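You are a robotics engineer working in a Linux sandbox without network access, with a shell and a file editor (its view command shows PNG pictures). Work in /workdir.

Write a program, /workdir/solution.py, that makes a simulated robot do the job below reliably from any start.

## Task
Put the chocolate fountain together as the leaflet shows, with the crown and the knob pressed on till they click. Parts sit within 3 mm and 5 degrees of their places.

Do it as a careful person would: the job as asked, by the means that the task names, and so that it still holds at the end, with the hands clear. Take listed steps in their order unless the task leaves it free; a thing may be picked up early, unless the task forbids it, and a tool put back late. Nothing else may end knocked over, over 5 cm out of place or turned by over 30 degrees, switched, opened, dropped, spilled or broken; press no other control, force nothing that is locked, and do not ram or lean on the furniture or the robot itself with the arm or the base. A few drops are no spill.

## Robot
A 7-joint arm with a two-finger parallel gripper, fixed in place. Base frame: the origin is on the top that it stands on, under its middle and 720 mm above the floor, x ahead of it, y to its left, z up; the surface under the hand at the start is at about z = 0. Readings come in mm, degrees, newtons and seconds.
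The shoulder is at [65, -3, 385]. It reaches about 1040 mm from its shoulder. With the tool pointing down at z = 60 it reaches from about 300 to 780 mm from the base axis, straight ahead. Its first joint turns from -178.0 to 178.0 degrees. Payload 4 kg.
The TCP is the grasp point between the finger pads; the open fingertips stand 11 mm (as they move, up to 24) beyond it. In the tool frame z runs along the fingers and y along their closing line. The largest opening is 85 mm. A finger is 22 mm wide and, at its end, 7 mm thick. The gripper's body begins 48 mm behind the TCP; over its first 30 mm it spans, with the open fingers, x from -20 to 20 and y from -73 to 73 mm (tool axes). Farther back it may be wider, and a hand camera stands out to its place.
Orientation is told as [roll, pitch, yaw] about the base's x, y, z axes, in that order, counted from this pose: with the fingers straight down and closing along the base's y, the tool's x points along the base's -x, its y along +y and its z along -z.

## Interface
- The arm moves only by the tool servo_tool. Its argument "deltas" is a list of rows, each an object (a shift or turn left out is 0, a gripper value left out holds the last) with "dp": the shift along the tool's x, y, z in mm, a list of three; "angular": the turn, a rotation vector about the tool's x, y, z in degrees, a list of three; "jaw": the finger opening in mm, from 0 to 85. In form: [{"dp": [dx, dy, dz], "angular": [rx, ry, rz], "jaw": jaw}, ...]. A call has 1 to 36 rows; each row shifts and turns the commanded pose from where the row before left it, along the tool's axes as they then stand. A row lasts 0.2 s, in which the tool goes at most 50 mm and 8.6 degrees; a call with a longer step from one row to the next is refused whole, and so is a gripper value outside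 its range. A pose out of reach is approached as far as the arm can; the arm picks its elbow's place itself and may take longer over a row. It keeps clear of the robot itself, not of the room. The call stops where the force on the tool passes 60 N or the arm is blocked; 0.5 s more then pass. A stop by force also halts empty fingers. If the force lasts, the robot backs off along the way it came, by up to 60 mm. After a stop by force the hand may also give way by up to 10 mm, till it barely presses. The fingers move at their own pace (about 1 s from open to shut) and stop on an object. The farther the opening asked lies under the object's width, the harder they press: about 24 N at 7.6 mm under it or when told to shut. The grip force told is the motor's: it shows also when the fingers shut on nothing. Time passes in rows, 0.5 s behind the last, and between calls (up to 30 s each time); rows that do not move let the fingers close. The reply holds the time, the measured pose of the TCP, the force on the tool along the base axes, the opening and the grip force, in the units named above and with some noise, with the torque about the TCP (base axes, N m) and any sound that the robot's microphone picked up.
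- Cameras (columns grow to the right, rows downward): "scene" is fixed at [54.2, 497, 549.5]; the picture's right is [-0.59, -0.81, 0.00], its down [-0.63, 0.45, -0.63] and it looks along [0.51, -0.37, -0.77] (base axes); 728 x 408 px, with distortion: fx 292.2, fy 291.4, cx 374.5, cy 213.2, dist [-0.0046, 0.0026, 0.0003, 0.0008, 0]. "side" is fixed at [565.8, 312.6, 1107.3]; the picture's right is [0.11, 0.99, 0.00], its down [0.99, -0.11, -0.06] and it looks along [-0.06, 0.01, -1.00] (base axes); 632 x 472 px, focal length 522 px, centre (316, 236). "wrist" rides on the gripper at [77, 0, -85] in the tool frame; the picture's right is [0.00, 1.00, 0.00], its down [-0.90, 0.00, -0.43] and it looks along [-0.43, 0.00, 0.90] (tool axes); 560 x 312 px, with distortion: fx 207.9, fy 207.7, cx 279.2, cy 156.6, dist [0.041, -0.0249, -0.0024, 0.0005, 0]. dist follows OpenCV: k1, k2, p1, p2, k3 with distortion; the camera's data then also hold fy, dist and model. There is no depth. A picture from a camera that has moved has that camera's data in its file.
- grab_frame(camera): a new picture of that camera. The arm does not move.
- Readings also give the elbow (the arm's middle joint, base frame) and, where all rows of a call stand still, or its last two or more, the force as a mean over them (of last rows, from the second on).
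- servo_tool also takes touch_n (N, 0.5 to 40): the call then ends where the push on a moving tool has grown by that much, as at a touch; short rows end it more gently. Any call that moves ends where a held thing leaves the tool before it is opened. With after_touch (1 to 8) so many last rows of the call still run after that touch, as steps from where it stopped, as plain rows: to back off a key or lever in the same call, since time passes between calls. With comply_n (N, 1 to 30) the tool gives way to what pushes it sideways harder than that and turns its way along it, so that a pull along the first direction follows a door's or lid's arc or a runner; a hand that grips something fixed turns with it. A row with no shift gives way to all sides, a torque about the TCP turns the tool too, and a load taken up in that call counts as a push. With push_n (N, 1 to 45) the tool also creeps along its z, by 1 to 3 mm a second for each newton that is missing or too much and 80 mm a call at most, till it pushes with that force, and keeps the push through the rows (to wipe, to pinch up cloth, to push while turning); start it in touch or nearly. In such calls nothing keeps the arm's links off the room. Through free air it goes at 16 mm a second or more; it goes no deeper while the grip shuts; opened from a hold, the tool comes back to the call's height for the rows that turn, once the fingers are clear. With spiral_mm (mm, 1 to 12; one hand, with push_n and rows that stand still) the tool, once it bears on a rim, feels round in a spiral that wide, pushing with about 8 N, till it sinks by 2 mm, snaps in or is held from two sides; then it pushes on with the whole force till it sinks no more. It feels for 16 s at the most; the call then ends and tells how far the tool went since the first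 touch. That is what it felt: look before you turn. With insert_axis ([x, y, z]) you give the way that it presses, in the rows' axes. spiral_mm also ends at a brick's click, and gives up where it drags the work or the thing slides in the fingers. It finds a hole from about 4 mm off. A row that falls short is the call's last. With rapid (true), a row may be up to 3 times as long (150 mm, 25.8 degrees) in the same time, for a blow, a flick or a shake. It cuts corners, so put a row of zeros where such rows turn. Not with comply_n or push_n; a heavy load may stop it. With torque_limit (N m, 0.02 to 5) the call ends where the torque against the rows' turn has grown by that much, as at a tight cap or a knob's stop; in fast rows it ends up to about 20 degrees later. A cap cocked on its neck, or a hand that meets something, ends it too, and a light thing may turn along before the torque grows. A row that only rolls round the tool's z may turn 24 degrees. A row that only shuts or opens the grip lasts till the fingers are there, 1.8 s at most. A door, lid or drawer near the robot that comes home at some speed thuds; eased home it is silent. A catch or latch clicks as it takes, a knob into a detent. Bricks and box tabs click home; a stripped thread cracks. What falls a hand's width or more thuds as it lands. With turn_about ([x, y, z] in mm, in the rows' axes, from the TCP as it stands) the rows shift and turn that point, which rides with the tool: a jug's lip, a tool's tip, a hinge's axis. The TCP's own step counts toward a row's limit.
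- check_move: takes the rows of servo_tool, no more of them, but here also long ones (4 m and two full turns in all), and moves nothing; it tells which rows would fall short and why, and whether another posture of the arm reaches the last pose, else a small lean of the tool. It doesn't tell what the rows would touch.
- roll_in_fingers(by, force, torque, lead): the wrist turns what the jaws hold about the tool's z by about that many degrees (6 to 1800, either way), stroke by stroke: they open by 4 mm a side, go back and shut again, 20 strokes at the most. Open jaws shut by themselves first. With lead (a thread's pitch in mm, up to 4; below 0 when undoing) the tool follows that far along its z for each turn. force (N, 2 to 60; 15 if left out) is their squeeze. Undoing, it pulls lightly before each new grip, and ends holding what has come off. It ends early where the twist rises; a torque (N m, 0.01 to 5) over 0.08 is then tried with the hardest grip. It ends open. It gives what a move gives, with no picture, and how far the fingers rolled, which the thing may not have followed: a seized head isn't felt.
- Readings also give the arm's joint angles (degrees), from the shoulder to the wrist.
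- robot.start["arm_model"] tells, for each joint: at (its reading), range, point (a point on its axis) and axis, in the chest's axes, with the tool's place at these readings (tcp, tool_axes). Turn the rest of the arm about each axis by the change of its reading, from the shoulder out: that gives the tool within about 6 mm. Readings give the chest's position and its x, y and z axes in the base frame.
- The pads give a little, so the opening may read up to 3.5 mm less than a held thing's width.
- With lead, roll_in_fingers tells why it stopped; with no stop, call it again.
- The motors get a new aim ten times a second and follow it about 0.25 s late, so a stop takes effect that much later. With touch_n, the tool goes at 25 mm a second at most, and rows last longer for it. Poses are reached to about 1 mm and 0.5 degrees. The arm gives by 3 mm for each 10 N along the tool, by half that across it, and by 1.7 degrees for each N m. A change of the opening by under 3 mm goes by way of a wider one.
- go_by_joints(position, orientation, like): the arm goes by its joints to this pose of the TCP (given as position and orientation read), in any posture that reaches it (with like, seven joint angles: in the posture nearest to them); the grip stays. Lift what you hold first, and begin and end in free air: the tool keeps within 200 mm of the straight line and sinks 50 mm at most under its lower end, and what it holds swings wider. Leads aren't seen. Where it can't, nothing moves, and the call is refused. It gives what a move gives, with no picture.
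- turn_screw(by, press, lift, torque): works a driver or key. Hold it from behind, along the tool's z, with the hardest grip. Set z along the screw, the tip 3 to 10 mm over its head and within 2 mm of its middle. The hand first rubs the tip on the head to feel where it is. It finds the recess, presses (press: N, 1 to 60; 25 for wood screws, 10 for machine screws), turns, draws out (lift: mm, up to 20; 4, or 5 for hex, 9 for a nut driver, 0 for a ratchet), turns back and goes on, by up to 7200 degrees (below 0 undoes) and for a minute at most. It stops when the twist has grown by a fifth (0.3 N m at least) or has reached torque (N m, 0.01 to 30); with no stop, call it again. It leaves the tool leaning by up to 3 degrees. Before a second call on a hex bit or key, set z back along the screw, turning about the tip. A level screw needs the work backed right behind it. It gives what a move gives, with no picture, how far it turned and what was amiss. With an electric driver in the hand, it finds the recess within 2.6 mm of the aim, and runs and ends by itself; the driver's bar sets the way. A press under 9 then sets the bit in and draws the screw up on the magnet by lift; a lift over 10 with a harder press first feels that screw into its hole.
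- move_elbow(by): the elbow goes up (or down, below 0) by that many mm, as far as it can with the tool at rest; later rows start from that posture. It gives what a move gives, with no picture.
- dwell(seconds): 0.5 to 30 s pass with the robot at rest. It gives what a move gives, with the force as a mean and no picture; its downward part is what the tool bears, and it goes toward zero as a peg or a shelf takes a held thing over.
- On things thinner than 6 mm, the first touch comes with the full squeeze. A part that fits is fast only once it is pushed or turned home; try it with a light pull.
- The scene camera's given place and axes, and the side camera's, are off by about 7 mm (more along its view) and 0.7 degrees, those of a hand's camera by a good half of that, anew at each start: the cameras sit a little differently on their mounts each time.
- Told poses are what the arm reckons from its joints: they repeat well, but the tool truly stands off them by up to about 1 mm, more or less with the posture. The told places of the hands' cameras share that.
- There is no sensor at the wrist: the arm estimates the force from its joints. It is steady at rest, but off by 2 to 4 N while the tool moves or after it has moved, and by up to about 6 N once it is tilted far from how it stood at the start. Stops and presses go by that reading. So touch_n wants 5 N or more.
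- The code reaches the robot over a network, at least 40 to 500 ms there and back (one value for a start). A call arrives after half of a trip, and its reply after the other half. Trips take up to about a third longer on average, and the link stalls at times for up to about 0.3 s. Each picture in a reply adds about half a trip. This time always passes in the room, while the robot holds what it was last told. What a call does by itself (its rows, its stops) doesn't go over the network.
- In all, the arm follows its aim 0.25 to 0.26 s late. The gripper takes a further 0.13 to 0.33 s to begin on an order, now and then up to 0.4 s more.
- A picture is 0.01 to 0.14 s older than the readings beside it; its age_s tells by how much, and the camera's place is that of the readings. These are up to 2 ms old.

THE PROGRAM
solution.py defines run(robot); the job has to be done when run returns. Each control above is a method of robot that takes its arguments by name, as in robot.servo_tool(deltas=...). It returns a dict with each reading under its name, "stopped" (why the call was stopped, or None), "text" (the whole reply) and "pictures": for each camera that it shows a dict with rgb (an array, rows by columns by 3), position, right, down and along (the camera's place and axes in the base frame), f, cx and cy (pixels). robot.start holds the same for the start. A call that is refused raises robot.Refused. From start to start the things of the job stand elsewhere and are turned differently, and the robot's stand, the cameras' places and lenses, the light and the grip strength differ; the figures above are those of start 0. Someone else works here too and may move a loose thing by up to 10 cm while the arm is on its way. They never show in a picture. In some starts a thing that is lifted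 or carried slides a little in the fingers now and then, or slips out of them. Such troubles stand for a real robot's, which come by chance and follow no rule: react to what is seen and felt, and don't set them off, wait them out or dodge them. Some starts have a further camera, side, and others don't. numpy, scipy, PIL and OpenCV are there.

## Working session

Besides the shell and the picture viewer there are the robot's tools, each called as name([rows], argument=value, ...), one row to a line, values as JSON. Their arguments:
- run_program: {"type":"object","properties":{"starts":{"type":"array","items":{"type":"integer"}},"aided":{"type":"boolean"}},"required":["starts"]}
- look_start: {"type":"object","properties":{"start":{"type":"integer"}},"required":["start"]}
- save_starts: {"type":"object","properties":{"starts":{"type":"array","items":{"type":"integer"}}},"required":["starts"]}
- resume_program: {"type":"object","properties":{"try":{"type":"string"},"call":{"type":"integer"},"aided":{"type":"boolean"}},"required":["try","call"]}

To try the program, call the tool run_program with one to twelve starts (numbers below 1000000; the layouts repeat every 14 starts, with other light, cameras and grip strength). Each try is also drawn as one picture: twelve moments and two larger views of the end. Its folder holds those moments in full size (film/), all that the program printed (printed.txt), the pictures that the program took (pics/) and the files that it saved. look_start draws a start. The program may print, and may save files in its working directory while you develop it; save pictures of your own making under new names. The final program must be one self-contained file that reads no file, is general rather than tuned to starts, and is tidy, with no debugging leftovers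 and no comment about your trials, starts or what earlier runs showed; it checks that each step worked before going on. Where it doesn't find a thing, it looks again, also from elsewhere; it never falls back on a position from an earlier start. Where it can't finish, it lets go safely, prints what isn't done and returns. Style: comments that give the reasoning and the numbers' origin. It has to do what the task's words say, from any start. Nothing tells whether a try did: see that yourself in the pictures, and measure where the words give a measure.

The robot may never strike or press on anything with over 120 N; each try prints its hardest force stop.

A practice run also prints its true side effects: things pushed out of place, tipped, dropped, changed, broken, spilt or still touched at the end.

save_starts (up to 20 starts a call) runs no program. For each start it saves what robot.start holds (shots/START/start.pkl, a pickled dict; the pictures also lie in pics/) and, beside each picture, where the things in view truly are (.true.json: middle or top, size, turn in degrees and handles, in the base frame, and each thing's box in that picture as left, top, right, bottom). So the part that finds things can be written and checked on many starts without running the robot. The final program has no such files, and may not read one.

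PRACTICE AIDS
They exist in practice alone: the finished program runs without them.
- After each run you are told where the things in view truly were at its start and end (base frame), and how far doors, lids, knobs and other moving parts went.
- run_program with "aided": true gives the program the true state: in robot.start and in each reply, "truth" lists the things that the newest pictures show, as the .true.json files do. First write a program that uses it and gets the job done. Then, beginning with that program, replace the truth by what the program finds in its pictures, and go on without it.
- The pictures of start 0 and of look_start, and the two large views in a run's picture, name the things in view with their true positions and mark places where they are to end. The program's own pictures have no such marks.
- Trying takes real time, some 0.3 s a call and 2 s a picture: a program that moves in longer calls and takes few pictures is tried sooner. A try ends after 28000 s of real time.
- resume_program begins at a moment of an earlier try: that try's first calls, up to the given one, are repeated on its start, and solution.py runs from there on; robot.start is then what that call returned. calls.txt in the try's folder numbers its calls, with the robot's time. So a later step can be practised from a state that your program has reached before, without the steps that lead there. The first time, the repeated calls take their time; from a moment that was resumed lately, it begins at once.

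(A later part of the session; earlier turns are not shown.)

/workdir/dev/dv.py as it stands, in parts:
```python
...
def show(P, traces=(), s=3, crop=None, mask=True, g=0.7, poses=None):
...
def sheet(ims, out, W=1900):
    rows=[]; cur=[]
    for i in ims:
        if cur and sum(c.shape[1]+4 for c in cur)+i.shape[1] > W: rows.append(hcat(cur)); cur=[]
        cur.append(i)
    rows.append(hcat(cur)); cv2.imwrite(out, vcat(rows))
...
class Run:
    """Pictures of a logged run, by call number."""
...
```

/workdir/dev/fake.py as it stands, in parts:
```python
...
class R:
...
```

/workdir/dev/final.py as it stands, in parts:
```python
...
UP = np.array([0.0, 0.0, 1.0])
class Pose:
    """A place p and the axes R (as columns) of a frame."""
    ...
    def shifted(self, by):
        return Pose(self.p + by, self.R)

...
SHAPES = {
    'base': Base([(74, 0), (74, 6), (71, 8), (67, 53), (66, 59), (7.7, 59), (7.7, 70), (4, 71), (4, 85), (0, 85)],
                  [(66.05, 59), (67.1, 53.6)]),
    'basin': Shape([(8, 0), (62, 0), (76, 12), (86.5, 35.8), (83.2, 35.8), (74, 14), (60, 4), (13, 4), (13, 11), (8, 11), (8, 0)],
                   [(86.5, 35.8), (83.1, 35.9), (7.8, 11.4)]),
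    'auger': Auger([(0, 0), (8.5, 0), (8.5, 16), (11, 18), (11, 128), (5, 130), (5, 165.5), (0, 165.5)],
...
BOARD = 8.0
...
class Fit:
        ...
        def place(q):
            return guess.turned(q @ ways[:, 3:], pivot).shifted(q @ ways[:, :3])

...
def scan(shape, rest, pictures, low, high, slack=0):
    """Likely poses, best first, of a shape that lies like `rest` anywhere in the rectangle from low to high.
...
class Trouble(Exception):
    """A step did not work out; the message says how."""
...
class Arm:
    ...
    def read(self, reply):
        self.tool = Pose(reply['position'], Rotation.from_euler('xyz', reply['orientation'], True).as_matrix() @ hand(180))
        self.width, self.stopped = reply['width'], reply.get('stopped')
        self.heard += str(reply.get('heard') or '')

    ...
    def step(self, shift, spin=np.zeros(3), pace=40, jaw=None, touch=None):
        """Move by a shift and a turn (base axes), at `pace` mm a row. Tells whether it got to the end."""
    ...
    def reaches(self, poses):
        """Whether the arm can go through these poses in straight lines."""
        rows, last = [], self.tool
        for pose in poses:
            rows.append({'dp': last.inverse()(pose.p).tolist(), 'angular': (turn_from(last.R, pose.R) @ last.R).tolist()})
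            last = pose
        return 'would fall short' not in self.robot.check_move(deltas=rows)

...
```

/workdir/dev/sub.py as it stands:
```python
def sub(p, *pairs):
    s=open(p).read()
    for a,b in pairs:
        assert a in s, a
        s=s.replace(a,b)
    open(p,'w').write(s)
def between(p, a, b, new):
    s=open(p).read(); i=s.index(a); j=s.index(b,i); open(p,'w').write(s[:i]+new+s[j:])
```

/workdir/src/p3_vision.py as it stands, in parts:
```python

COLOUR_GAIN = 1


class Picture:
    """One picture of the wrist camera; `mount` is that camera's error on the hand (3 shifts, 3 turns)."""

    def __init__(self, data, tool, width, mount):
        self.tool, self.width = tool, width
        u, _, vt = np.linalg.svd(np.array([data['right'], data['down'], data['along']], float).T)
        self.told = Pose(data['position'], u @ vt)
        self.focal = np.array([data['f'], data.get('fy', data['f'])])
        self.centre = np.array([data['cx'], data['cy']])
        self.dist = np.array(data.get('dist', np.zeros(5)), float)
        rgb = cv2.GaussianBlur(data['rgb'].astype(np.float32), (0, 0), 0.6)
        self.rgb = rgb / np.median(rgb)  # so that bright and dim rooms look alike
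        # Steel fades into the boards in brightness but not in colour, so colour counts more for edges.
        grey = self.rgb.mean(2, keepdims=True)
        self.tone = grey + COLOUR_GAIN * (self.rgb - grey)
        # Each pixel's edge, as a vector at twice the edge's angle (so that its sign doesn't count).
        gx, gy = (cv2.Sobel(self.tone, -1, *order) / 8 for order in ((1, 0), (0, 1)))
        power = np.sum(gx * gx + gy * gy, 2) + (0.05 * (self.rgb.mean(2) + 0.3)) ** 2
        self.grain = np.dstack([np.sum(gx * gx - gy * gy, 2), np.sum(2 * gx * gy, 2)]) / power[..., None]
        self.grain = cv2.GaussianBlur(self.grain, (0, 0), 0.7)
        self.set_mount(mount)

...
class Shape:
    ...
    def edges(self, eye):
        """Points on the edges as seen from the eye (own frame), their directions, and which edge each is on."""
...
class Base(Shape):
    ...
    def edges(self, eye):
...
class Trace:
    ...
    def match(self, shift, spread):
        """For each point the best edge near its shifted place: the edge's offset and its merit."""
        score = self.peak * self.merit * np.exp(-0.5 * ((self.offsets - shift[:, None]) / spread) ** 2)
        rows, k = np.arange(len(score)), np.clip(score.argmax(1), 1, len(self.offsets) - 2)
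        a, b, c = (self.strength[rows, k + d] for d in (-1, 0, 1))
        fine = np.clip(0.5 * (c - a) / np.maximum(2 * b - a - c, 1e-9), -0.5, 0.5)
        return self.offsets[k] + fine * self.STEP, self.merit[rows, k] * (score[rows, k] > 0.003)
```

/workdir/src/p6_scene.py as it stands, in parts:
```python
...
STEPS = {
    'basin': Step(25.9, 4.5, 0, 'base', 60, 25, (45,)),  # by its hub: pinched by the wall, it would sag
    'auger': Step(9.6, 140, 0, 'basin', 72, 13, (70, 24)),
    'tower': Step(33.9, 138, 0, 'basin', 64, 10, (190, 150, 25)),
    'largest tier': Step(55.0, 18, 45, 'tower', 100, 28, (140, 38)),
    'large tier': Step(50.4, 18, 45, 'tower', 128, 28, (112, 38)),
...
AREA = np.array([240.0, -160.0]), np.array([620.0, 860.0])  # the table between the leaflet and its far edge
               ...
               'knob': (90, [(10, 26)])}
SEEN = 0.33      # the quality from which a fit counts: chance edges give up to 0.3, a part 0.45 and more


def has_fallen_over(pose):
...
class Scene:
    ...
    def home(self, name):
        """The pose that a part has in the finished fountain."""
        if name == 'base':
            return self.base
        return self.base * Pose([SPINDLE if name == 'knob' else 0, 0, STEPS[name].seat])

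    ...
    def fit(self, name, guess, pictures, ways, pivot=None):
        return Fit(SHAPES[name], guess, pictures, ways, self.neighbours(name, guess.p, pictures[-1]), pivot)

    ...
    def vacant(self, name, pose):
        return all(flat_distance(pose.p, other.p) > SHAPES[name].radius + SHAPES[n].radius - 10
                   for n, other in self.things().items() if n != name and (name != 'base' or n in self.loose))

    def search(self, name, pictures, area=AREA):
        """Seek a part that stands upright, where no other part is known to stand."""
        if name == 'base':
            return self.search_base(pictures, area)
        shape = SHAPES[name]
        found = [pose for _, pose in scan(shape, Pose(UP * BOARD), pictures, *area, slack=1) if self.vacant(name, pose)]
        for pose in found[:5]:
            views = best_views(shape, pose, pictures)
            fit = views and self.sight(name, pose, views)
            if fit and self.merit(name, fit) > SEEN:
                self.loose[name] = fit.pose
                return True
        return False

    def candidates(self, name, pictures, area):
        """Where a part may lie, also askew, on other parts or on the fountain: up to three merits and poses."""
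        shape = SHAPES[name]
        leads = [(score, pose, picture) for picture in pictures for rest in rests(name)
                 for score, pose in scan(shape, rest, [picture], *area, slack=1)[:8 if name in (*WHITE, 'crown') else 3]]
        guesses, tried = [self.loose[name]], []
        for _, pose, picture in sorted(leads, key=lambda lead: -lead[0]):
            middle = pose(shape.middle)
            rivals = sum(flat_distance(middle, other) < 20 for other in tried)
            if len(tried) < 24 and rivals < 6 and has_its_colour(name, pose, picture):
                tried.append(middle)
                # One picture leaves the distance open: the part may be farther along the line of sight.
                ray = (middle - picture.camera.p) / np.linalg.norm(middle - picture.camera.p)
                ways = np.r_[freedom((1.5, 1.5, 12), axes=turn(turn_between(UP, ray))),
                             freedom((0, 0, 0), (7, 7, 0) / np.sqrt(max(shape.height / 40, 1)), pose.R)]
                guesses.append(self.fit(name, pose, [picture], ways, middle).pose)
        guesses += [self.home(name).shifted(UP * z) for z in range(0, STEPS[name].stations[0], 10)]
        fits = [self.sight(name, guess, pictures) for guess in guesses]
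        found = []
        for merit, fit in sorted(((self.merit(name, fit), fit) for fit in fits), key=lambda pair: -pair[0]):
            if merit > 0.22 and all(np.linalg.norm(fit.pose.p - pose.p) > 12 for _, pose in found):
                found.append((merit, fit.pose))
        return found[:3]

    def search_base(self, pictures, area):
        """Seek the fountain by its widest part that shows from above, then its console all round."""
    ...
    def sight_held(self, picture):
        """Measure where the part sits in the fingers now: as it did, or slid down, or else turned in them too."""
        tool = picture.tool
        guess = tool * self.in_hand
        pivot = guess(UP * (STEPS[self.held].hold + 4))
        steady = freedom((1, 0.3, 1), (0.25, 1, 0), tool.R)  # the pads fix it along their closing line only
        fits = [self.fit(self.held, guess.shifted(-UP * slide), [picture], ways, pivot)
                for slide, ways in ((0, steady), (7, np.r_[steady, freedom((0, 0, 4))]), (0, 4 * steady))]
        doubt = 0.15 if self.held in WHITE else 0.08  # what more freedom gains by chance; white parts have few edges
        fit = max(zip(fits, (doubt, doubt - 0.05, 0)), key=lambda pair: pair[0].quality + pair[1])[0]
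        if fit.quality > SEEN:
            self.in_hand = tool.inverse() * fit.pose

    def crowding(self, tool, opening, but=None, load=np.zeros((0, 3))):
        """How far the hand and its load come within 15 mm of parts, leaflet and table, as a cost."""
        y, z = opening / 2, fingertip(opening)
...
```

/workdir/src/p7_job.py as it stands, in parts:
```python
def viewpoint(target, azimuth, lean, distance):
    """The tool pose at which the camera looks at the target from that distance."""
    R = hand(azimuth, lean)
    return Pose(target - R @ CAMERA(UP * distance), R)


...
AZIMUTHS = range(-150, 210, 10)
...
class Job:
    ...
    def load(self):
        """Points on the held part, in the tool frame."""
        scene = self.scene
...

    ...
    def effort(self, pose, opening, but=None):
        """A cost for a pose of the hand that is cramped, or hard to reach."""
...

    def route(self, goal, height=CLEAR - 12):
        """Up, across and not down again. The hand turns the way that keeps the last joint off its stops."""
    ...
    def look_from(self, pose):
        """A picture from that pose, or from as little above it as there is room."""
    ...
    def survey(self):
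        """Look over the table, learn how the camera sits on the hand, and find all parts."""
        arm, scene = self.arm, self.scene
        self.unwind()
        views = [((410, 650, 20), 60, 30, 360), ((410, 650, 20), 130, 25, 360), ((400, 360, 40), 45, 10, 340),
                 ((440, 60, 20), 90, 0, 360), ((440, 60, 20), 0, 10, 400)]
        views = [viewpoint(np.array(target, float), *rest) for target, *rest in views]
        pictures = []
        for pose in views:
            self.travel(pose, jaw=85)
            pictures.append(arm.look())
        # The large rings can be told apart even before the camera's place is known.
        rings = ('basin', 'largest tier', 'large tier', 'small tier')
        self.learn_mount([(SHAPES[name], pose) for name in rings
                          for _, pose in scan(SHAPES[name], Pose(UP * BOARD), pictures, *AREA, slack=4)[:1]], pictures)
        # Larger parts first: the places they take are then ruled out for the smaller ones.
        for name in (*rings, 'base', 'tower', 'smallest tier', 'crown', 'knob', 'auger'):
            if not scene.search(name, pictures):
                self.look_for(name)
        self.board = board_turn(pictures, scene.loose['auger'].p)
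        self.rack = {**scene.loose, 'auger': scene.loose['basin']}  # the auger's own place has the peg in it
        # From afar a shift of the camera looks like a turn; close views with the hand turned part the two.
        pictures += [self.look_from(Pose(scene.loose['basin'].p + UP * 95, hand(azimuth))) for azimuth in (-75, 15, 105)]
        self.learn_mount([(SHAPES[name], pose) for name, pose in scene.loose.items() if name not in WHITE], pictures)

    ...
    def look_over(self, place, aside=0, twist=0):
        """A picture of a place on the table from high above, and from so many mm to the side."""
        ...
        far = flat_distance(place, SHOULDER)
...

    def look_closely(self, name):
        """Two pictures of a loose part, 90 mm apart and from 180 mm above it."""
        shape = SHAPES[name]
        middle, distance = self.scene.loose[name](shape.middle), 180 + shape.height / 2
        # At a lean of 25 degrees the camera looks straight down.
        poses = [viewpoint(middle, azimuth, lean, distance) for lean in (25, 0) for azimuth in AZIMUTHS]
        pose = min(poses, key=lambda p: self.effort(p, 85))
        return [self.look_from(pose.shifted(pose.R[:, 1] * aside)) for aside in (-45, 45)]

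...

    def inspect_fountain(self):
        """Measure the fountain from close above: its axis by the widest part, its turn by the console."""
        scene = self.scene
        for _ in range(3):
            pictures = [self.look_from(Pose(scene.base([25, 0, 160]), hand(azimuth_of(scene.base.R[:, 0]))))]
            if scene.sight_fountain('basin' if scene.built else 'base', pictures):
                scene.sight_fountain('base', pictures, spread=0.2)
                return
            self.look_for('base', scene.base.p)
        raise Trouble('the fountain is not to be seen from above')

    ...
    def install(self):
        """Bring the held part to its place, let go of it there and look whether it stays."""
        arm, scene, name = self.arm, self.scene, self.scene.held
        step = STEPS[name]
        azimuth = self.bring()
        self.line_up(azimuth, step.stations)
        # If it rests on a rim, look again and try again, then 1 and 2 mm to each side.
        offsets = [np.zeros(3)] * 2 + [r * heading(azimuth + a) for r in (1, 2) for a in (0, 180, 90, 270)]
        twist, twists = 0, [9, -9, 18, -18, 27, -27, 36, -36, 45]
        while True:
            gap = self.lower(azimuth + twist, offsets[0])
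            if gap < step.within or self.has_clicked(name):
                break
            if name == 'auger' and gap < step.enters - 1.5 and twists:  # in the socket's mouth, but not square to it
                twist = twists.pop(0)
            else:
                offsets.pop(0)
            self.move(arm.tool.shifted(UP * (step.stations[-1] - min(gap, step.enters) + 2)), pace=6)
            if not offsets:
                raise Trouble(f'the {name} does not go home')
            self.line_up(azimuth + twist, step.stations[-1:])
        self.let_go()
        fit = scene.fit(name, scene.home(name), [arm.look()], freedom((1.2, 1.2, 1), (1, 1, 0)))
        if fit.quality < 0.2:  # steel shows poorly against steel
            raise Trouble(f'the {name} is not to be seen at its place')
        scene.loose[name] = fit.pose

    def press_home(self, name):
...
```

View /workdir/start0/pics/000_scene.png

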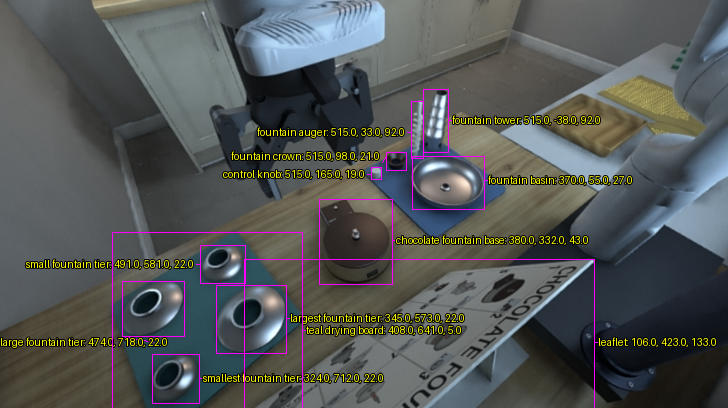

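```bash
cd /workdir; cat > /tmp/e.py <<'E'
exec(open('dev/sub.py').read())
sub('src/p3_vision.py',
("""

COLOUR_GAIN = 1

""","\n"),
("""        # Steel fades into the boards in brightness but not in colour, so colour counts more for edges.
""","""        # Steel fades into the boards in brightness but not in colour, so colour counts threefold for edges.
"""),
("grey + COLOUR_GAIN * (self.rgb - grey)","grey + 3 * (self.rgb - grey)"))
sub('src/p6_scene.py',
('''    def search(self, name, pictures, area=AREA):
        """Seek a part that stands upright, where no other part is known to stand."""
        if name == 'base':
            return self.search_base(pictures, area)
        shape = SHAPES[name]
        found = [pose for _, pose in scan(shape, Pose(UP * BOARD), pictures, *area, slack=1) if self.vacant(name, pose)]
''','''    def search(self, name, pictures):
        """Seek a part that stands upright, where no other part is known to stand. A doubtful find doesn't count."""
        if name == 'base':
            return self.search_base(pictures, AREA)
        shape = SHAPES[name]
        found = [pose for _, pose in scan(shape, Pose(UP * BOARD), pictures, *AREA, slack=1) if self.vacant(name, pose)]
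'''),
("if fit and self.merit(name, fit) > SEEN:","if fit and self.merit(name, fit) > SURE:"),
('''    def candidates(self, name, pictures, area):
''','''    def candidates(self, name, pictures, area, guess=None):
'''),
("guesses, tried = [self.loose[name]], []","guesses, tried = [guess] if guess else [], []"),
('''        guesses += [self.home(name).shifted(UP * z) for z in range(0, STEPS[name].stations[0], 10)]
''','''        if self.built:  # it may have fallen into its place, or part of the way
            guesses += [self.home(name).shifted(UP * z) for z in range(0, STEPS[name].stations[0], 10)]
'''),
('''a part 0.45 and more
''','''a part 0.45 and more
SURE = 0.38      # the same for the best of many places, since chance has more to choose from there
'''))
between('src/p7_job.py','    def look_closely','    def inspect_fountain','''    def look_closely(self, name, place):
        """Two pictures of a part at that place, 90 mm apart and from 180 mm above it; none if that is out of reach."""
        shape = SHAPES[name]
        middle, distance = place(shape.middle), 180 + shape.height / 2
        # At a lean of 25 degrees the camera looks straight down.
        poses = [viewpoint(middle, azimuth, lean, distance) for lean in (25, 0) for azimuth in AZIMUTHS]
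        pose = min(poses, key=lambda p: self.effort(p, 85))
        poses = [pose.shifted(pose.R[:, 1] * aside) for aside in (-45, 45)]
        if not self.arm.reaches(self.route(poses[0]) + [poses[0], *map(self.raised, poses), poses[1]]):
            return []
        return [self.look_from(pose) for pose in poses]

    def pick_out(self, name, pictures, area):
        """Seek a part in these far views, and go close to each likely place to make sure."""
        scene = self.scene
        if name == 'base':
            return scene.search_base(pictures, area)
        best = SURE
        for _, guess in scene.candidates(name, pictures, area, scene.loose.get(name)):
            middle, views = guess(SHAPES[name].middle)[:2], self.look_closely(name, guess)
            for merit, pose in scene.candidates(name, views, (middle - 20, middle + 20), guess) if views else ():
                if merit > best:
                    best, scene.loose[name] = merit, pose
            if best > 0.55:  # no false fit is that good
                break
        return best > SURE

    def look_for(self, name, near=None):
        """Find a part that is not where it was: look round its last place, then over the whole table."""
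        if near is not None:
            # Three views side by side, so that heights can be told. A part is moved or bounces 140 mm at most.
            pictures = [self.look_over(near, aside) for aside in (-110, 0, 110)]
            if self.pick_out(name, pictures, np.clip([near[:2] - 140, near[:2] + 140], *AREA)):
                return
        for twist in (25, -25):
            pictures = [self.look_over(np.array([430.0, y, 0]), twist=twist) for y in range(-20, 800, 150)]
            if self.pick_out(name, pictures, AREA):
                return
        raise Trouble(f'the {name} is nowhere to be seen')

''')
sub('src/p7_job.py',
('''        for name in (*rings, 'base', 'tower', 'smallest tier', 'crown', 'knob', 'auger'):
            if not scene.search(name, pictures):
                self.look_for(name)
''','''        names = (*rings, 'base', 'tower', 'smallest tier', 'crown', 'knob', 'auger')
        missing = [name for name in names if not scene.search(name, pictures)]
        for name in sorted(missing, key=lambda n: -SHAPES[n].height):  # know the tall ones before going low
            if name == 'base' or not self.pick_out(name, pictures, AREA):
                self.look_for(name)
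'''),
('''        if fit.quality < 0.2:  # steel shows poorly against steel
            raise Trouble(f'the {name} is not to be seen at its place')
        scene.loose[name] = fit.pose
''','''        if fit.quality > SEEN:
            scene.loose[name] = fit.pose
        elif step.guide != 'tower':  # steel shows poorly against steel, but a ring that was felt to seat can't get away
            raise Trouble(f'the {name} is not to be seen at its place')
'''))
E
python3 /tmp/e.py; bash dev/build.sh
python3 - <<'E'
import json,glob,numpy as np,collections
P=collections.defaultdict(list)
for f in glob.glob('/workdir/shots/*/pics/*scene*.true.json'):
    for t in json.load(open(f))['things']: P[t['name']].append(t['centre'][:2])
for n,v in P.items():
    if 'fountain' in n or 'knob' in n or 'board' in n: print(n,len(v),np.min(v,0),np.max(v,0))
E
grep -h -A1 "GAP" runs/017_*/log.txt | head -0
python3 - <<'E'
import re,glob,collections
Q=collections.defaultdict(list)
for f in glob.glob('/workdir/runs/01[67]_*/log.txt'):
    L=open(f).read().split('\n')
    for i,l in enumerate(L):
        if l.startswith('   GAP'):
            for j in range(i+1,min(i+8,len(L))):
                if ' grip ' in L[j]:
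                    for k in range(j,j+5):
                        m=re.match(r'\s+fit (.+?) \[.*q([\d.]+)',L[k]) if k<len(L) else None
                        if m: Q[m[1]].append(float(m[2])); break
                    break
for n,v in Q.items(): print(n,sorted(v)[:8],sorted(v)[len(v)//2])
E
```

```text
1365 dev/final.py
chocolate fountain base 20 [380. 332.] [442. 402.]
fountain basin 20 [355.  36.] [370.  57.]
fountain auger 20 [500.  31.] [515.  46.]
fountain tower 20 [501. -40.] [523. -24.]
largest fountain tier 20 [320. 551.] [345. 617.]
large fountain tier 20 [465. 694.] [496. 738.]
small fountain tier 20 [465. 557.] [491. 601.]
smallest fountain tier 20 [315. 689.] [347. 757.]
fountain crown 20 [499.  95.] [515. 110.]
control knob 20 [490. 162.] [515. 176.]
blue drying board 16 [400.  42.] [415.  57.]
teal drying board 3 [403. 640.] [408. 654.]
basin [0.49, 0.5, 0.5, 0.51, 0.51, 0.53, 0.54, 0.54] 0.58
auger [0.49, 0.51, 0.54, 0.54, 0.55, 0.56, 0.57, 0.58] 0.6
tower [0.56, 0.58, 0.6, 0.61, 0.61, 0.61, 0.62, 0.62] 0.65
largest tier [0.83, 0.83, 0.83, 0.85, 0.86, 0.86, 0.86, 0.86] 0.88
large tier [0.48, 0.49, 0.5, 0.51, 0.52, 0.53, 0.53, 0.53] 0.57
small tier [0.45, 0.46, 0.49, 0.5, 0.5, 0.51, 0.51, 0.52] 0.53
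smallest tier [0.32, 0.34, 0.35, 0.36, 0.36, 0.36, 0.37, 0.38] 0.4
crown [0.51, 0.53, 0.57, 0.57, 0.58, 0.59, 0.59, 0.6] 0.64
knob [0.62, 0.62, 0.63, 0.64, 0.64, 0.67, 0.68, 0.68] 0.69
```

```bash
cd /workdir; for s in 62 65 67; do echo == $s; grep -nE "GAP|TAKEN|HEARD|LOOK_FOR|FETCH|STOPPED|TROUBLE|INSPECT|PUT_BACK|CANDIDATES|PICKED|NOT IN REACH|grip 0" runs/018_start$s/log.txt | cut -c1-230 | sed -n 5,42p; done
```

```text
== 62
84:INSPECT
90:LOOK_FOR basin
98:CANDIDATES basin ['0.63 [366.5 53.2 8.5] tilt[0.0 0.0]', '0.35 [364.5 62.2 25.6] tilt[4.7 -8.1]', '0.28 [385.3 42.9 23.6] tilt[-19.5 13.2]']  TRUE[366.0 53.0] z[9.0, 45.0] yaw1.0 tilt0
106:CANDIDATES basin ['0.63 [366.1 53.4 8.1] tilt[0.0 0.0]', '0.30 [358.0 46.4 -0.8] tilt[0.0 0.0]']  TRUE[366.0 53.0] z[9.0, 45.0] yaw1.0 tilt0
107:PICKED basin True [366.1 53.4 8.1] tilt[0.0 0.0]  TRUE[366.0 53.0] z[9.0, 45.0] yaw1.0 tilt0
108:FETCH basin
126:  #70 grip 0 w26.0 g27.8 moved[0.2 0.2 0.7] F[-2 0 5]
128:TAKEN basin Way(azimuth=10, lean=0, hold=4.5, width=25.9, cost=0) [-0.9 0.0 28.6] tilt[0.2 -0.1]
143:   GAP 0.1 az 30 off [0.0 0.0 0.0] lateral [0.3 0.5]
149:FETCH auger
173:  #96 grip 0 w9.9 g28.2 moved[0.1 0.0 0.2] F[-1 0 3]
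175:TAKEN auger Way(azimuth=10, lean=0, hold=140, width=9.6, cost=0) [0.3 0.0 164.6] tilt[-0.1 0.1]
181:TROUBLE laid down
183:INSPECT
189:LOOK_FOR auger
197:CANDIDATES auger ['0.57 [430.9 202.7 21.2] tilt[-24.7 -51.7]', '0.41 [358.8 53.3 19.0] tilt[24.8 51.6]', '0.31 [410.1 168.6 13.4] tilt[-23.7 -52.1]']  TRUE[395.0 127.0] z[9.0, 34.0] yaw64.0 tilt90
205:CANDIDATES auger ['0.57 [430.5 202.3 21.1] tilt[-24.6 -51.7]', '0.42 [422.3 186.0 19.3] tilt[-24.9 -51.6]', '0.31 [350.8 35.1 20.5] tilt[24.4 51.8]']  TRUE[395.0 127.0] z[9.0, 34.0] yaw64.0 tilt90
206:PICKED auger True [430.5 202.3 21.1] tilt[-24.6 -51.7]  TRUE[395.0 127.0] z[9.0, 34.0] yaw64.0 tilt90
207:FETCH auger
224:  #134 grip 0 w9.9 g28.2 moved[0.0 -0.1 0.1] F[0 -0 1]
226:TAKEN auger Way(azimuth=np.float64(64.54066477438434), lean=20, hold=148, width=10, cost=30) [139.3 -0.1 73.4] tilt[-53.8 0.2]
240:TROUBLE the fountain is not where it was
241:INSPECT
248:  NOT IN REACH
249:  NOT IN REACH
250:  NOT IN REACH
251:  NOT IN REACH
264:TROUBLE the fountain is not where it was
265:INSPECT
272:  NOT IN REACH
273:  NOT IN REACH
274:  NOT IN REACH
275:  NOT IN REACH
288:TROUBLE the fountain is not where it was
289:INSPECT
296:  NOT IN REACH
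297:  NOT IN REACH
298:  NOT IN REACH
== 65
96:   GAP -0.3 az 60 off [0.0 0.0 0.0] lateral [0.1 -0.3]
102:FETCH auger
126:  #64 grip 0 w9.9 g20.7 moved[0.1 0.1 0.3] F[-2 0 -1]
128:TAKEN auger Way(azimuth=10, lean=0, hold=140, width=9.6, cost=0) [0.2 0.0 164.4] tilt[-0.1 0.2]
134:TROUBLE laid down
136:INSPECT
142:LOOK_FOR auger
150:CANDIDATES auger ['0.47 [336.8 125.1 19.6] tilt[57.2 2.9]', '0.37 [518.7 134.4 17.1] tilt[-57.2 -3.1]', '0.32 [376.6 127.4 19.9] tilt[57.2 2.8]']  TRUE[420.0 129.0] z[4.0, 38.0] yaw3.0 tilt90
158:CANDIDATES auger ['0.43 [337.4 124.7 19.8] tilt[57.2 3.0]', '0.32 [521.1 134.5 18.2] tilt[-57.2 -3.3]', '0.32 [357.1 125.3 15.2] tilt[57.2 3.2]']  TRUE[420.0 129.0] z[4.0, 38.0] yaw3.0 tilt90
167:CANDIDATES auger ['0.43 [337.0 124.5 19.5] tilt[57.2 3.0]', '0.41 [539.6 135.2 16.7] tilt[-57.2 -3.0]']  TRUE[420.0 129.0] z[4.0, 38.0] yaw3.0 tilt90
176:CANDIDATES auger ['0.40 [540.0 135.3 15.7] tilt[-57.2 -3.2]', '0.29 [355.8 124.6 20.7] tilt[57.2 3.4]']  TRUE[420.0 129.0] z[4.0, 38.0] yaw3.0 tilt90
177:PICKED auger True [337.4 124.7 19.8] tilt[57.2 3.0]  TRUE[420.0 129.0] z[4.0, 38.0] yaw3.0 tilt90
178:FETCH auger
190:LOOK_FOR auger
198:CANDIDATES auger ['0.46 [336.8 125.0 18.9] tilt[57.2 3.0]', '0.39 [519.4 134.4 17.9] tilt[-57.2 -2.9]', '0.36 [355.2 126.2 19.4] tilt[57.2 2.9]']  TRUE[420.0 129.0] z[4.0, 38.0] yaw3.0 tilt90
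206:CANDIDATES auger ['0.44 [337.4 124.8 20.1] tilt[57.2 2.9]', '0.34 [520.5 134.6 19.5] tilt[-57.2 -3.3]', '0.31 [358.3 126.1 17.0] tilt[57.2 2.9]']  TRUE[420.0 129.0] z[4.0, 38.0] yaw3.0 tilt90
215:CANDIDATES auger ['0.39 [539.9 135.4 17.0] tilt[-57.2 -3.1]', '0.34 [353.3 125.4 18.1] tilt[57.2 3.0]', '0.33 [369.2 127.0 16.7] tilt[57.2 2.6]']  TRUE[420.0 129.0] z[4.0, 38.0] yaw3.0 tilt90
224:CANDIDATES auger ['0.43 [337.1 124.6 20.2] tilt[57.2 2.8]', '0.42 [539.3 135.1 15.1] tilt[-57.2 -3.0]', '0.34 [356.5 125.5 21.8] tilt[57.2 2.9]']  TRUE[420.0 129.0] z[4.0, 38.0] yaw3.0 tilt90
225:PICKED auger True [337.4 124.8 20.1] tilt[57.2 2.9]  TRUE[420.0 129.0] z[4.0, 38.0] yaw3.0 tilt90
237:LOOK_FOR auger
245:CANDIDATES auger ['0.46 [336.6 124.8 18.6] tilt[57.2 3.0]', '0.34 [360.3 126.4 20.5] tilt[57.2 2.8]', '0.32 [537.7 135.1 17.2] tilt[-57.2 -2.8]']  TRUE[420.0 129.0] z[4.0, 38.0] yaw3.0 tilt90
253:CANDIDATES auger ['0.45 [337.6 124.8 20.4] tilt[57.2 3.0]', '0.36 [354.9 125.9 20.0] tilt[57.2 2.9]', '0.33 [521.2 134.7 20.1] tilt[-57.2 -3.4]']  TRUE[420.0 129.0] z[4.0, 38.0] yaw3.0 tilt90
262:CANDIDATES auger ['0.38 [539.7 135.1 13.9] tilt[-57.1 -2.9]', '0.31 [357.5 125.4 22.3] tilt[57.2 3.1]', '0.23 [520.5 134.3 17.2] tilt[-57.2 -3.2]']  TRUE[420.0 129.0] z[4.0, 38.0] yaw3.0 tilt90
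271:CANDIDATES auger ['0.36 [539.4 135.4 17.1] tilt[-57.2 -3.1]', '0.31 [353.9 125.2 18.4] tilt[57.2 2.9]']  TRUE[420.0 129.0] z[4.0, 38.0] yaw3.0 tilt90
272:PICKED auger True [337.6 124.8 20.4] tilt[57.2 3.0]  TRUE[420.0 129.0] z[4.0, 38.0] yaw3.0 tilt90
284:LOOK_FOR auger
292:CANDIDATES auger ['0.48 [336.8 125.2 19.4] tilt[57.2 2.9]', '0.33 [358.4 126.6 18.6] tilt[57.2 2.8]', '0.32 [376.5 127.2 19.5] tilt[57.2 2.9]']  TRUE[420.0 129.0] z[4.0, 38.0] yaw3.0 tilt90
300:CANDIDATES auger ['0.46 [337.5 124.8 20.2] tilt[57.2 2.9]', '0.36 [355.1 126.1 20.6] tilt[57.2 2.7]', '0.35 [520.6 134.2 18.7] tilt[-57.2 -3.1]']  TRUE[420.0 129.0] z[4.0, 38.0] yaw3.0 tilt90
309:CANDIDATES auger ['0.39 [539.0 135.7 21.3] tilt[-57.1 -3.6]', '0.33 [353.2 125.1 18.2] tilt[57.2 3.1]', '0.28 [521.0 134.3 17.4] tilt[-57.2 -3.2]']  TRUE[420.0 129.0] z[4.0, 38.0] yaw3.0 tilt90
318:CANDIDATES auger ['0.37 [539.3 135.4 12.8] tilt[-57.1 -3.4]', '0.24 [356.7 121.4 9.9] tilt[57.2 3.8]']  TRUE[420.0 129.0] z[4.0, 38.0] yaw3.0 tilt90
319:PICKED auger True [337.5 124.8 20.2] tilt[57.2 2.9]  TRUE[420.0 129.0] z[4.0, 38.0] yaw3.0 tilt90
331:LOOK_FOR auger
339:CANDIDATES auger ['0.46 [336.9 125.1 20.2] tilt[57.2 2.9]', '0.40 [523.7 134.4 18.1] tilt[-57.2 -2.8]', '0.35 [359.3 126.3 18.1] tilt[57.2 2.8]']  TRUE[420.0 129.0] z[4.0, 38.0] yaw3.0 tilt90
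347:CANDIDATES auger ['0.46 [337.3 125.0 20.3] tilt[57.2 2.9]', '0.34 [358.1 125.7 16.8] tilt[57.2 3.1]', '0.30 [337.4 120.5 8.6] tilt[57.2 3.2]']  TRUE[420.0 129.0] z[4.0, 38.0] yaw3.0 tilt90
356:CANDIDATES auger ['0.28 [522.4 134.8 19.0] tilt[-57.2 -3.4]', '0.28 [355.2 127.0 21.0] tilt[57.2 2.3]', '0.22 [335.7 124.7 11.4] tilt[57.2 3.2]']  TRUE[420.0 129.0] z[4.0, 38.0] yaw3.0 tilt90
365:CANDIDATES auger ['0.37 [539.2 135.6 18.8] tilt[-57.2 -3.5]', '0.31 [357.5 125.3 22.9] tilt[57.2 3.1]', '0.25 [354.4 122.7 11.2] tilt[57.1 4.3]']  TRUE[420.0 129.0] z[4.0, 38.0] yaw3.0 tilt90
366:PICKED auger True [337.3 125.0 20.3] tilt[57.2 2.9]  TRUE[420.0 129.0] z[4.0, 38.0] yaw3.0 tilt90
379:  #277 grip 0 w24.0 g20.8 moved[-0.1 0.0 0.1] F[-0 2 -0]
== 67
95:   GAP -0.8 az 40 off [0.0 0.0 0.0] lateral [-0.3 0.5]
101:FETCH auger
125:  #63 grip 0 w10.0 g30.8 moved[-0.1 0.0 0.1] F[-1 -1 2]
127:TAKEN auger Way(azimuth=0, lean=0, hold=140, width=9.6, cost=0) [-1.2 0.0 163.9] tilt[0.2 -0.1]
133:TROUBLE laid down
135:INSPECT
141:LOOK_FOR auger
149:CANDIDATES auger ['0.44 [350.9 147.3 21.8] tilt[-15.9 55.0]', '0.36 [300.4 328.6 21.7] tilt[14.9 -55.3]', '0.35 [293.8 347.5 15.9] tilt[15.3 -55.2]']  TRUE[328.0 226.0] z[-7.0, 40.0] yaw-255.0 tilt96
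157:CANDIDATES auger ['0.54 [303.4 322.8 15.6] tilt[14.5 -55.4]', '0.47 [349.9 144.6 18.9] tilt[-14.9 55.3]', '0.43 [307.4 304.6 14.3] tilt[15.5 -55.0]']  TRUE[328.0 226.0] z[-7.0, 40.0] yaw-255.0 tilt96
166:CANDIDATES auger ['0.56 [303.9 326.7 19.4] tilt[14.0 -55.6]', '0.40 [297.6 344.7 15.5] tilt[14.8 -55.3]', '0.23 [278.8 334.7 11.9] tilt[21.4 -53.1]']  TRUE[328.0 226.0] z[-7.0, 40.0] yaw-255.0 tilt96
167:PICKED auger True [303.9 326.7 19.4] tilt[14.0 -55.6]  TRUE[328.0 226.0] z[-7.0, 40.0] yaw-255.0 tilt96
168:FETCH auger
181:  #108 grip 0 w23.7 g31.0 moved[0.2 -0.1 0.2] F[-1 -1 3]
196:  #121 grip 0 w23.7 g30.7 moved[0.2 -0.2 0.1] F[-0 -0 3]
211:  #134 grip 0 w23.7 g30.8 moved[0.6 -1.0 0.1] F[-2 0 2]
225:  #146 grip 0 w23.7 g30.9 moved[0.2 0.1 0.2] F[-1 1 2]
240:  #159 grip 0 w23.7 g30.9 moved[-0.1 0.0 0.2] F[-2 -1 1]
255:  #172 grip 0 w23.7 g31.1 moved[0.5 -0.6 0.0] F[-2 -1 1]
257:TROUBLE the auger could not be gripped
259:INSPECT
265:LOOK_FOR auger
273:CANDIDATES auger ['0.42 [310.9 305.4 16.9] tilt[15.6 -55.1]', '0.41 [304.9 322.8 15.5] tilt[15.9 -55.0]', '0.31 [315.6 281.3 14.8] tilt[16.2 -55.0]']  TRUE[332.0 227.0] z[-7.0, 40.0] yaw-254.0 tilt96
281:CANDIDATES auger ['0.57 [305.3 324.3 14.0] tilt[16.1 -54.9]', '0.45 [311.1 306.0 15.5] tilt[15.9 -55.0]', '0.29 [358.8 129.2 15.9] tilt[-15.2 55.2]']  TRUE[332.0 227.0] z[-7.0, 40.0] yaw-254.0 tilt96
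282:PICKED auger True [305.3 324.3 14.0] tilt[16.1 -54.9]  TRUE[332.0 227.0] z[-7.0, 40.0] yaw-254.0 tilt96
283:FETCH auger
297:  #204 grip 0 w23.7 g31.2 moved[-0.1 -0.1 0.0] F[-1 0 2]
312:  #217 grip 0 w23.7 g30.4 moved[0.1 0.0 -0.1] F[-0 -1 1]
327:  #230 grip 0 w23.7 g31.0 moved[0.0 0.2 0.3] F[0 -1 2]
341:  #242 grip 0 w23.7 g30.5 moved[0.1 0.0 0.2] F[-0 0 3]
355:  #254 grip 0 w23.7 g30.4 moved[-0.3 -0.1 0.0] F[-1 0 2]
369:  #266 grip 0 w23.7 g30.7 moved[0.1 0.0 0.4] F[-2 -1 3]
371:TROUBLE the auger could not be gripped
373:INSPECT
379:LOOK_FOR auger
387:CANDIDATES auger ['0.49 [303.9 322.9 16.0] tilt[16.9 -54.7]', '0.45 [309.3 303.0 13.0] tilt[17.0 -54.7]', '0.23 [362.2 128.7 12.7] tilt[-16.6 54.8]']  TRUE[333.0 228.0] z[-7.0, 40.0] yaw-253.0 tilt96
395:CANDIDATES auger ['0.54 [304.0 323.4 13.9] tilt[17.4 -54.5]', '0.35 [311.2 304.1 17.0] tilt[16.4 -54.9]']  TRUE[333.0 228.0] z[-7.0, 40.0] yaw-253.0 tilt96
404:CANDIDATES auger ['0.57 [303.4 323.5 12.8] tilt[17.1 -54.7]', '0.48 [357.3 147.2 16.4] tilt[-16.5 54.9]', '0.40 [309.8 304.7 13.9] tilt[16.6 -54.8]']  TRUE[333.0 228.0] z[-7.0, 40.0] yaw-253.0 tilt96
405:PICKED auger True [303.4 323.5 12.8] tilt[17.1 -54.7]  TRUE[333.0 228.0] z[-7.0, 40.0] yaw-253.0 tilt96
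```

```bash
cd /workdir; cat > /tmp/a.py <<'E'
exec(open('dev/dv.py').read())
ims=[]
for d,lo,hi in (('018_start65',90,125),('018_start67',85,110),('018_start62',125,150)):
    r=Run(d); ns=[n for n in r.by if lo<=n<=hi]; print(d,ns)
    for n in ns[-3:] if d!='018_start65' else [ns[0],ns[1],ns[-1]]:
        P=r[n]; ims.append(show(P,s=1,mask=False))
sheet(ims,'/tmp/a.png',1750)
E
python3 /tmp/a.py; sed -n 178,190p runs/018_start65/log.txt | cut -c1-220; sed -n 226,240p runs/018_start62/log.txt | cut -c1-220
```

```text
018_start65 [90, 94, 98, 102, 106, 111, 113, 116, 119, 121, 123]
018_start67 [85, 89, 93, 97, 102, 104, 107]
018_start62 [127, 129, 132, 142, 146]
FETCH auger
  #107 t235 step[0.0 0.0 228.6] {} p[507.6 101.8 400.3] err[0.0 0.1 0.3] [0.1 -0.2 0.1] F[-1 0 -0] w84.7  [16 21 6 82 -2 77 10]
  #110 t240 step[-44.2 -175.0 -142.1] {'pace': 48, 'jaw': 85} p[355.7 124.7 278.2] err[0.1 -0.9 0.2] [-0.1 -0.1 0.0] F[-1 2 -0] w84.7  [25 28 11 100 -10 76 -6]
  #111 LOOK
      fit auger [111] q0.39 n34 sh0.35 [337.2 125.9 19.5] tilt[57.2 2.7] d[-0.2 1.2 -0.3] TRUE[420.0 129.0] z[4.0, 38.0] yaw3.0 tilt90
  #112 t243 step[-0.2 2.1 -188.9] {'jaw': 36} p[355.1 126.9 88.6] err[-0.4 0.1 -0.7] [0.1 0.1 0.2] F[-0 2 0] w36.1  [23 50 8 107 -16 49 0]
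  #113 LOOK
      fit auger [113] q0.40 n120 sh0.60 [336.7 125.3 20.3] tilt[57.2 2.9] d[-0.5 -0.6 0.8] TRUE[420.0 129.0] z[4.0, 38.0] yaw3.0 tilt90
  #114 t246 step[-0.1 -0.7 -36.6] {'pace': 10, 'touch': 10} p[355.5 126.4 52.2] err[0.5 0.2 0.2] [0.1 0.0 -0.3] F[-1 1 -0] w36.1  
  #115 t247 step[-0.5 -0.2 -12.2] {'pace': 5, 'touch': 10} p[355.2 126.2 40.5] err[0.2 -0.0 0.5] [0.1 0.0 0.2] F[-0 1 -0] w36.1  
  #116 LOOK
      fit auger [116] q0.33 n171 sh0.67 [339.2 125.1 21.1] tilt[57.2 2.9] d[2.5 -0.2 0.8] TRUE[420.0 129.0] z[4.0, 38.0] yaw3.0 tilt90
LOOK_FOR auger
TAKEN auger Way(azimuth=np.float64(64.54066477438434), lean=20, hold=148, width=10, cost=30) [139.3 -0.1 73.4] tilt[-53.8 0.2]
  #137 t286 step[0.0 0.0 80.6] {'pace': 18} p[363.2 61.1 146.7] err[0.2 -0.1 -0.3] [0.0 0.0 0.0] F[-1 2 1] w9.9  
  #138 t290 step[22.7 232.7 124.3] {'pace': 18, 'jaw': None} p[386.1 293.5 270.5] err[0.2 -0.3 -0.5] [0.4 0.2 -0.2] F[-2 0 1] w9.9  [21 65 7 63 -42 115 -29]
  #139 t291 step[-0.2 0.3 26.8] {'pace': 18, 'jaw': None} p[385.9 294.2 297.7] err[-0.0 0.4 0.4] [-0.3 -0.2 -0.2] F[-1 1 2] w9.9  
  #140 t294 step[10.9 109.1 -0.4] {'pace': 18, 'jaw': None} p[395.9 403.5 297.2] err[-0.9 0.2 -0.1] [0.1 -0.2 0.0] F[1 0 -0] w9.9  [24 70 -8 44 -44 114 -50]
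  #141 t294 step[0.9 -0.2 0.1] {'pace': 25, 'touch': None} p[397.9 403.0 296.8] err[1.1 -0.3 -0.5] [0.3 0.2 -0.1] F[1 -0 -1] w9.9  
  #142 LOOK
      fit auger [142] q0.36 n95 sh0.53 [377.3 410.3 140.8] tilt[0.1 -0.2] d[-0.0 -0.2 -0.1] TRUE[378.0 410.0] z[139.0, 305.0] yaw-21.0 tilt1
      fit auger [142] q0.35 n93 sh0.53 [377.4 410.3 132.9] tilt[0.1 -0.2] d[0.0 -0.2 -1.0] TRUE[378.0 410.0] z[139.0, 305.0] yaw-21.0 tilt1
      fit auger [142] q0.39 n95 sh0.53 [378.4 409.8 138.6] tilt[-0.4 0.0] d[1.0 -0.7 -2.3] TRUE[378.0 410.0] z[139.0, 305.0] yaw-21.0 tilt1
   HELD [139.4 0.1 73.4] change [0.2 0.2 -0.0] [-0.0 0.0 0.0]
      fit basin [142] q0.00 n0 sh0.00 [376.7 410.0 59.3] tilt[0.0 0.0] d[0.0 0.0 0.0] TRUE[377.0 410.0] z[60.0, 96.0] yaw16.0 tilt0
      fit basin [142] q0.00 n0 sh0.00 [376.7 410.0 59.3] tilt[0.0 0.0] d[0.0 0.0 0.0] TRUE[377.0 410.0] z[60.0, 96.0] yaw16.0 tilt0
      fit base [142] q0.00 n0 sh0.00 [376.7 410.0 -0.7] tilt[0.0 0.0] d[0.0 0.0 0.0] yaw-14.5 TRUE[377.0 409.7] z[0.0, 85.0] yaw-14.0 tilt0
TROUBLE the fountain is not where it was
```

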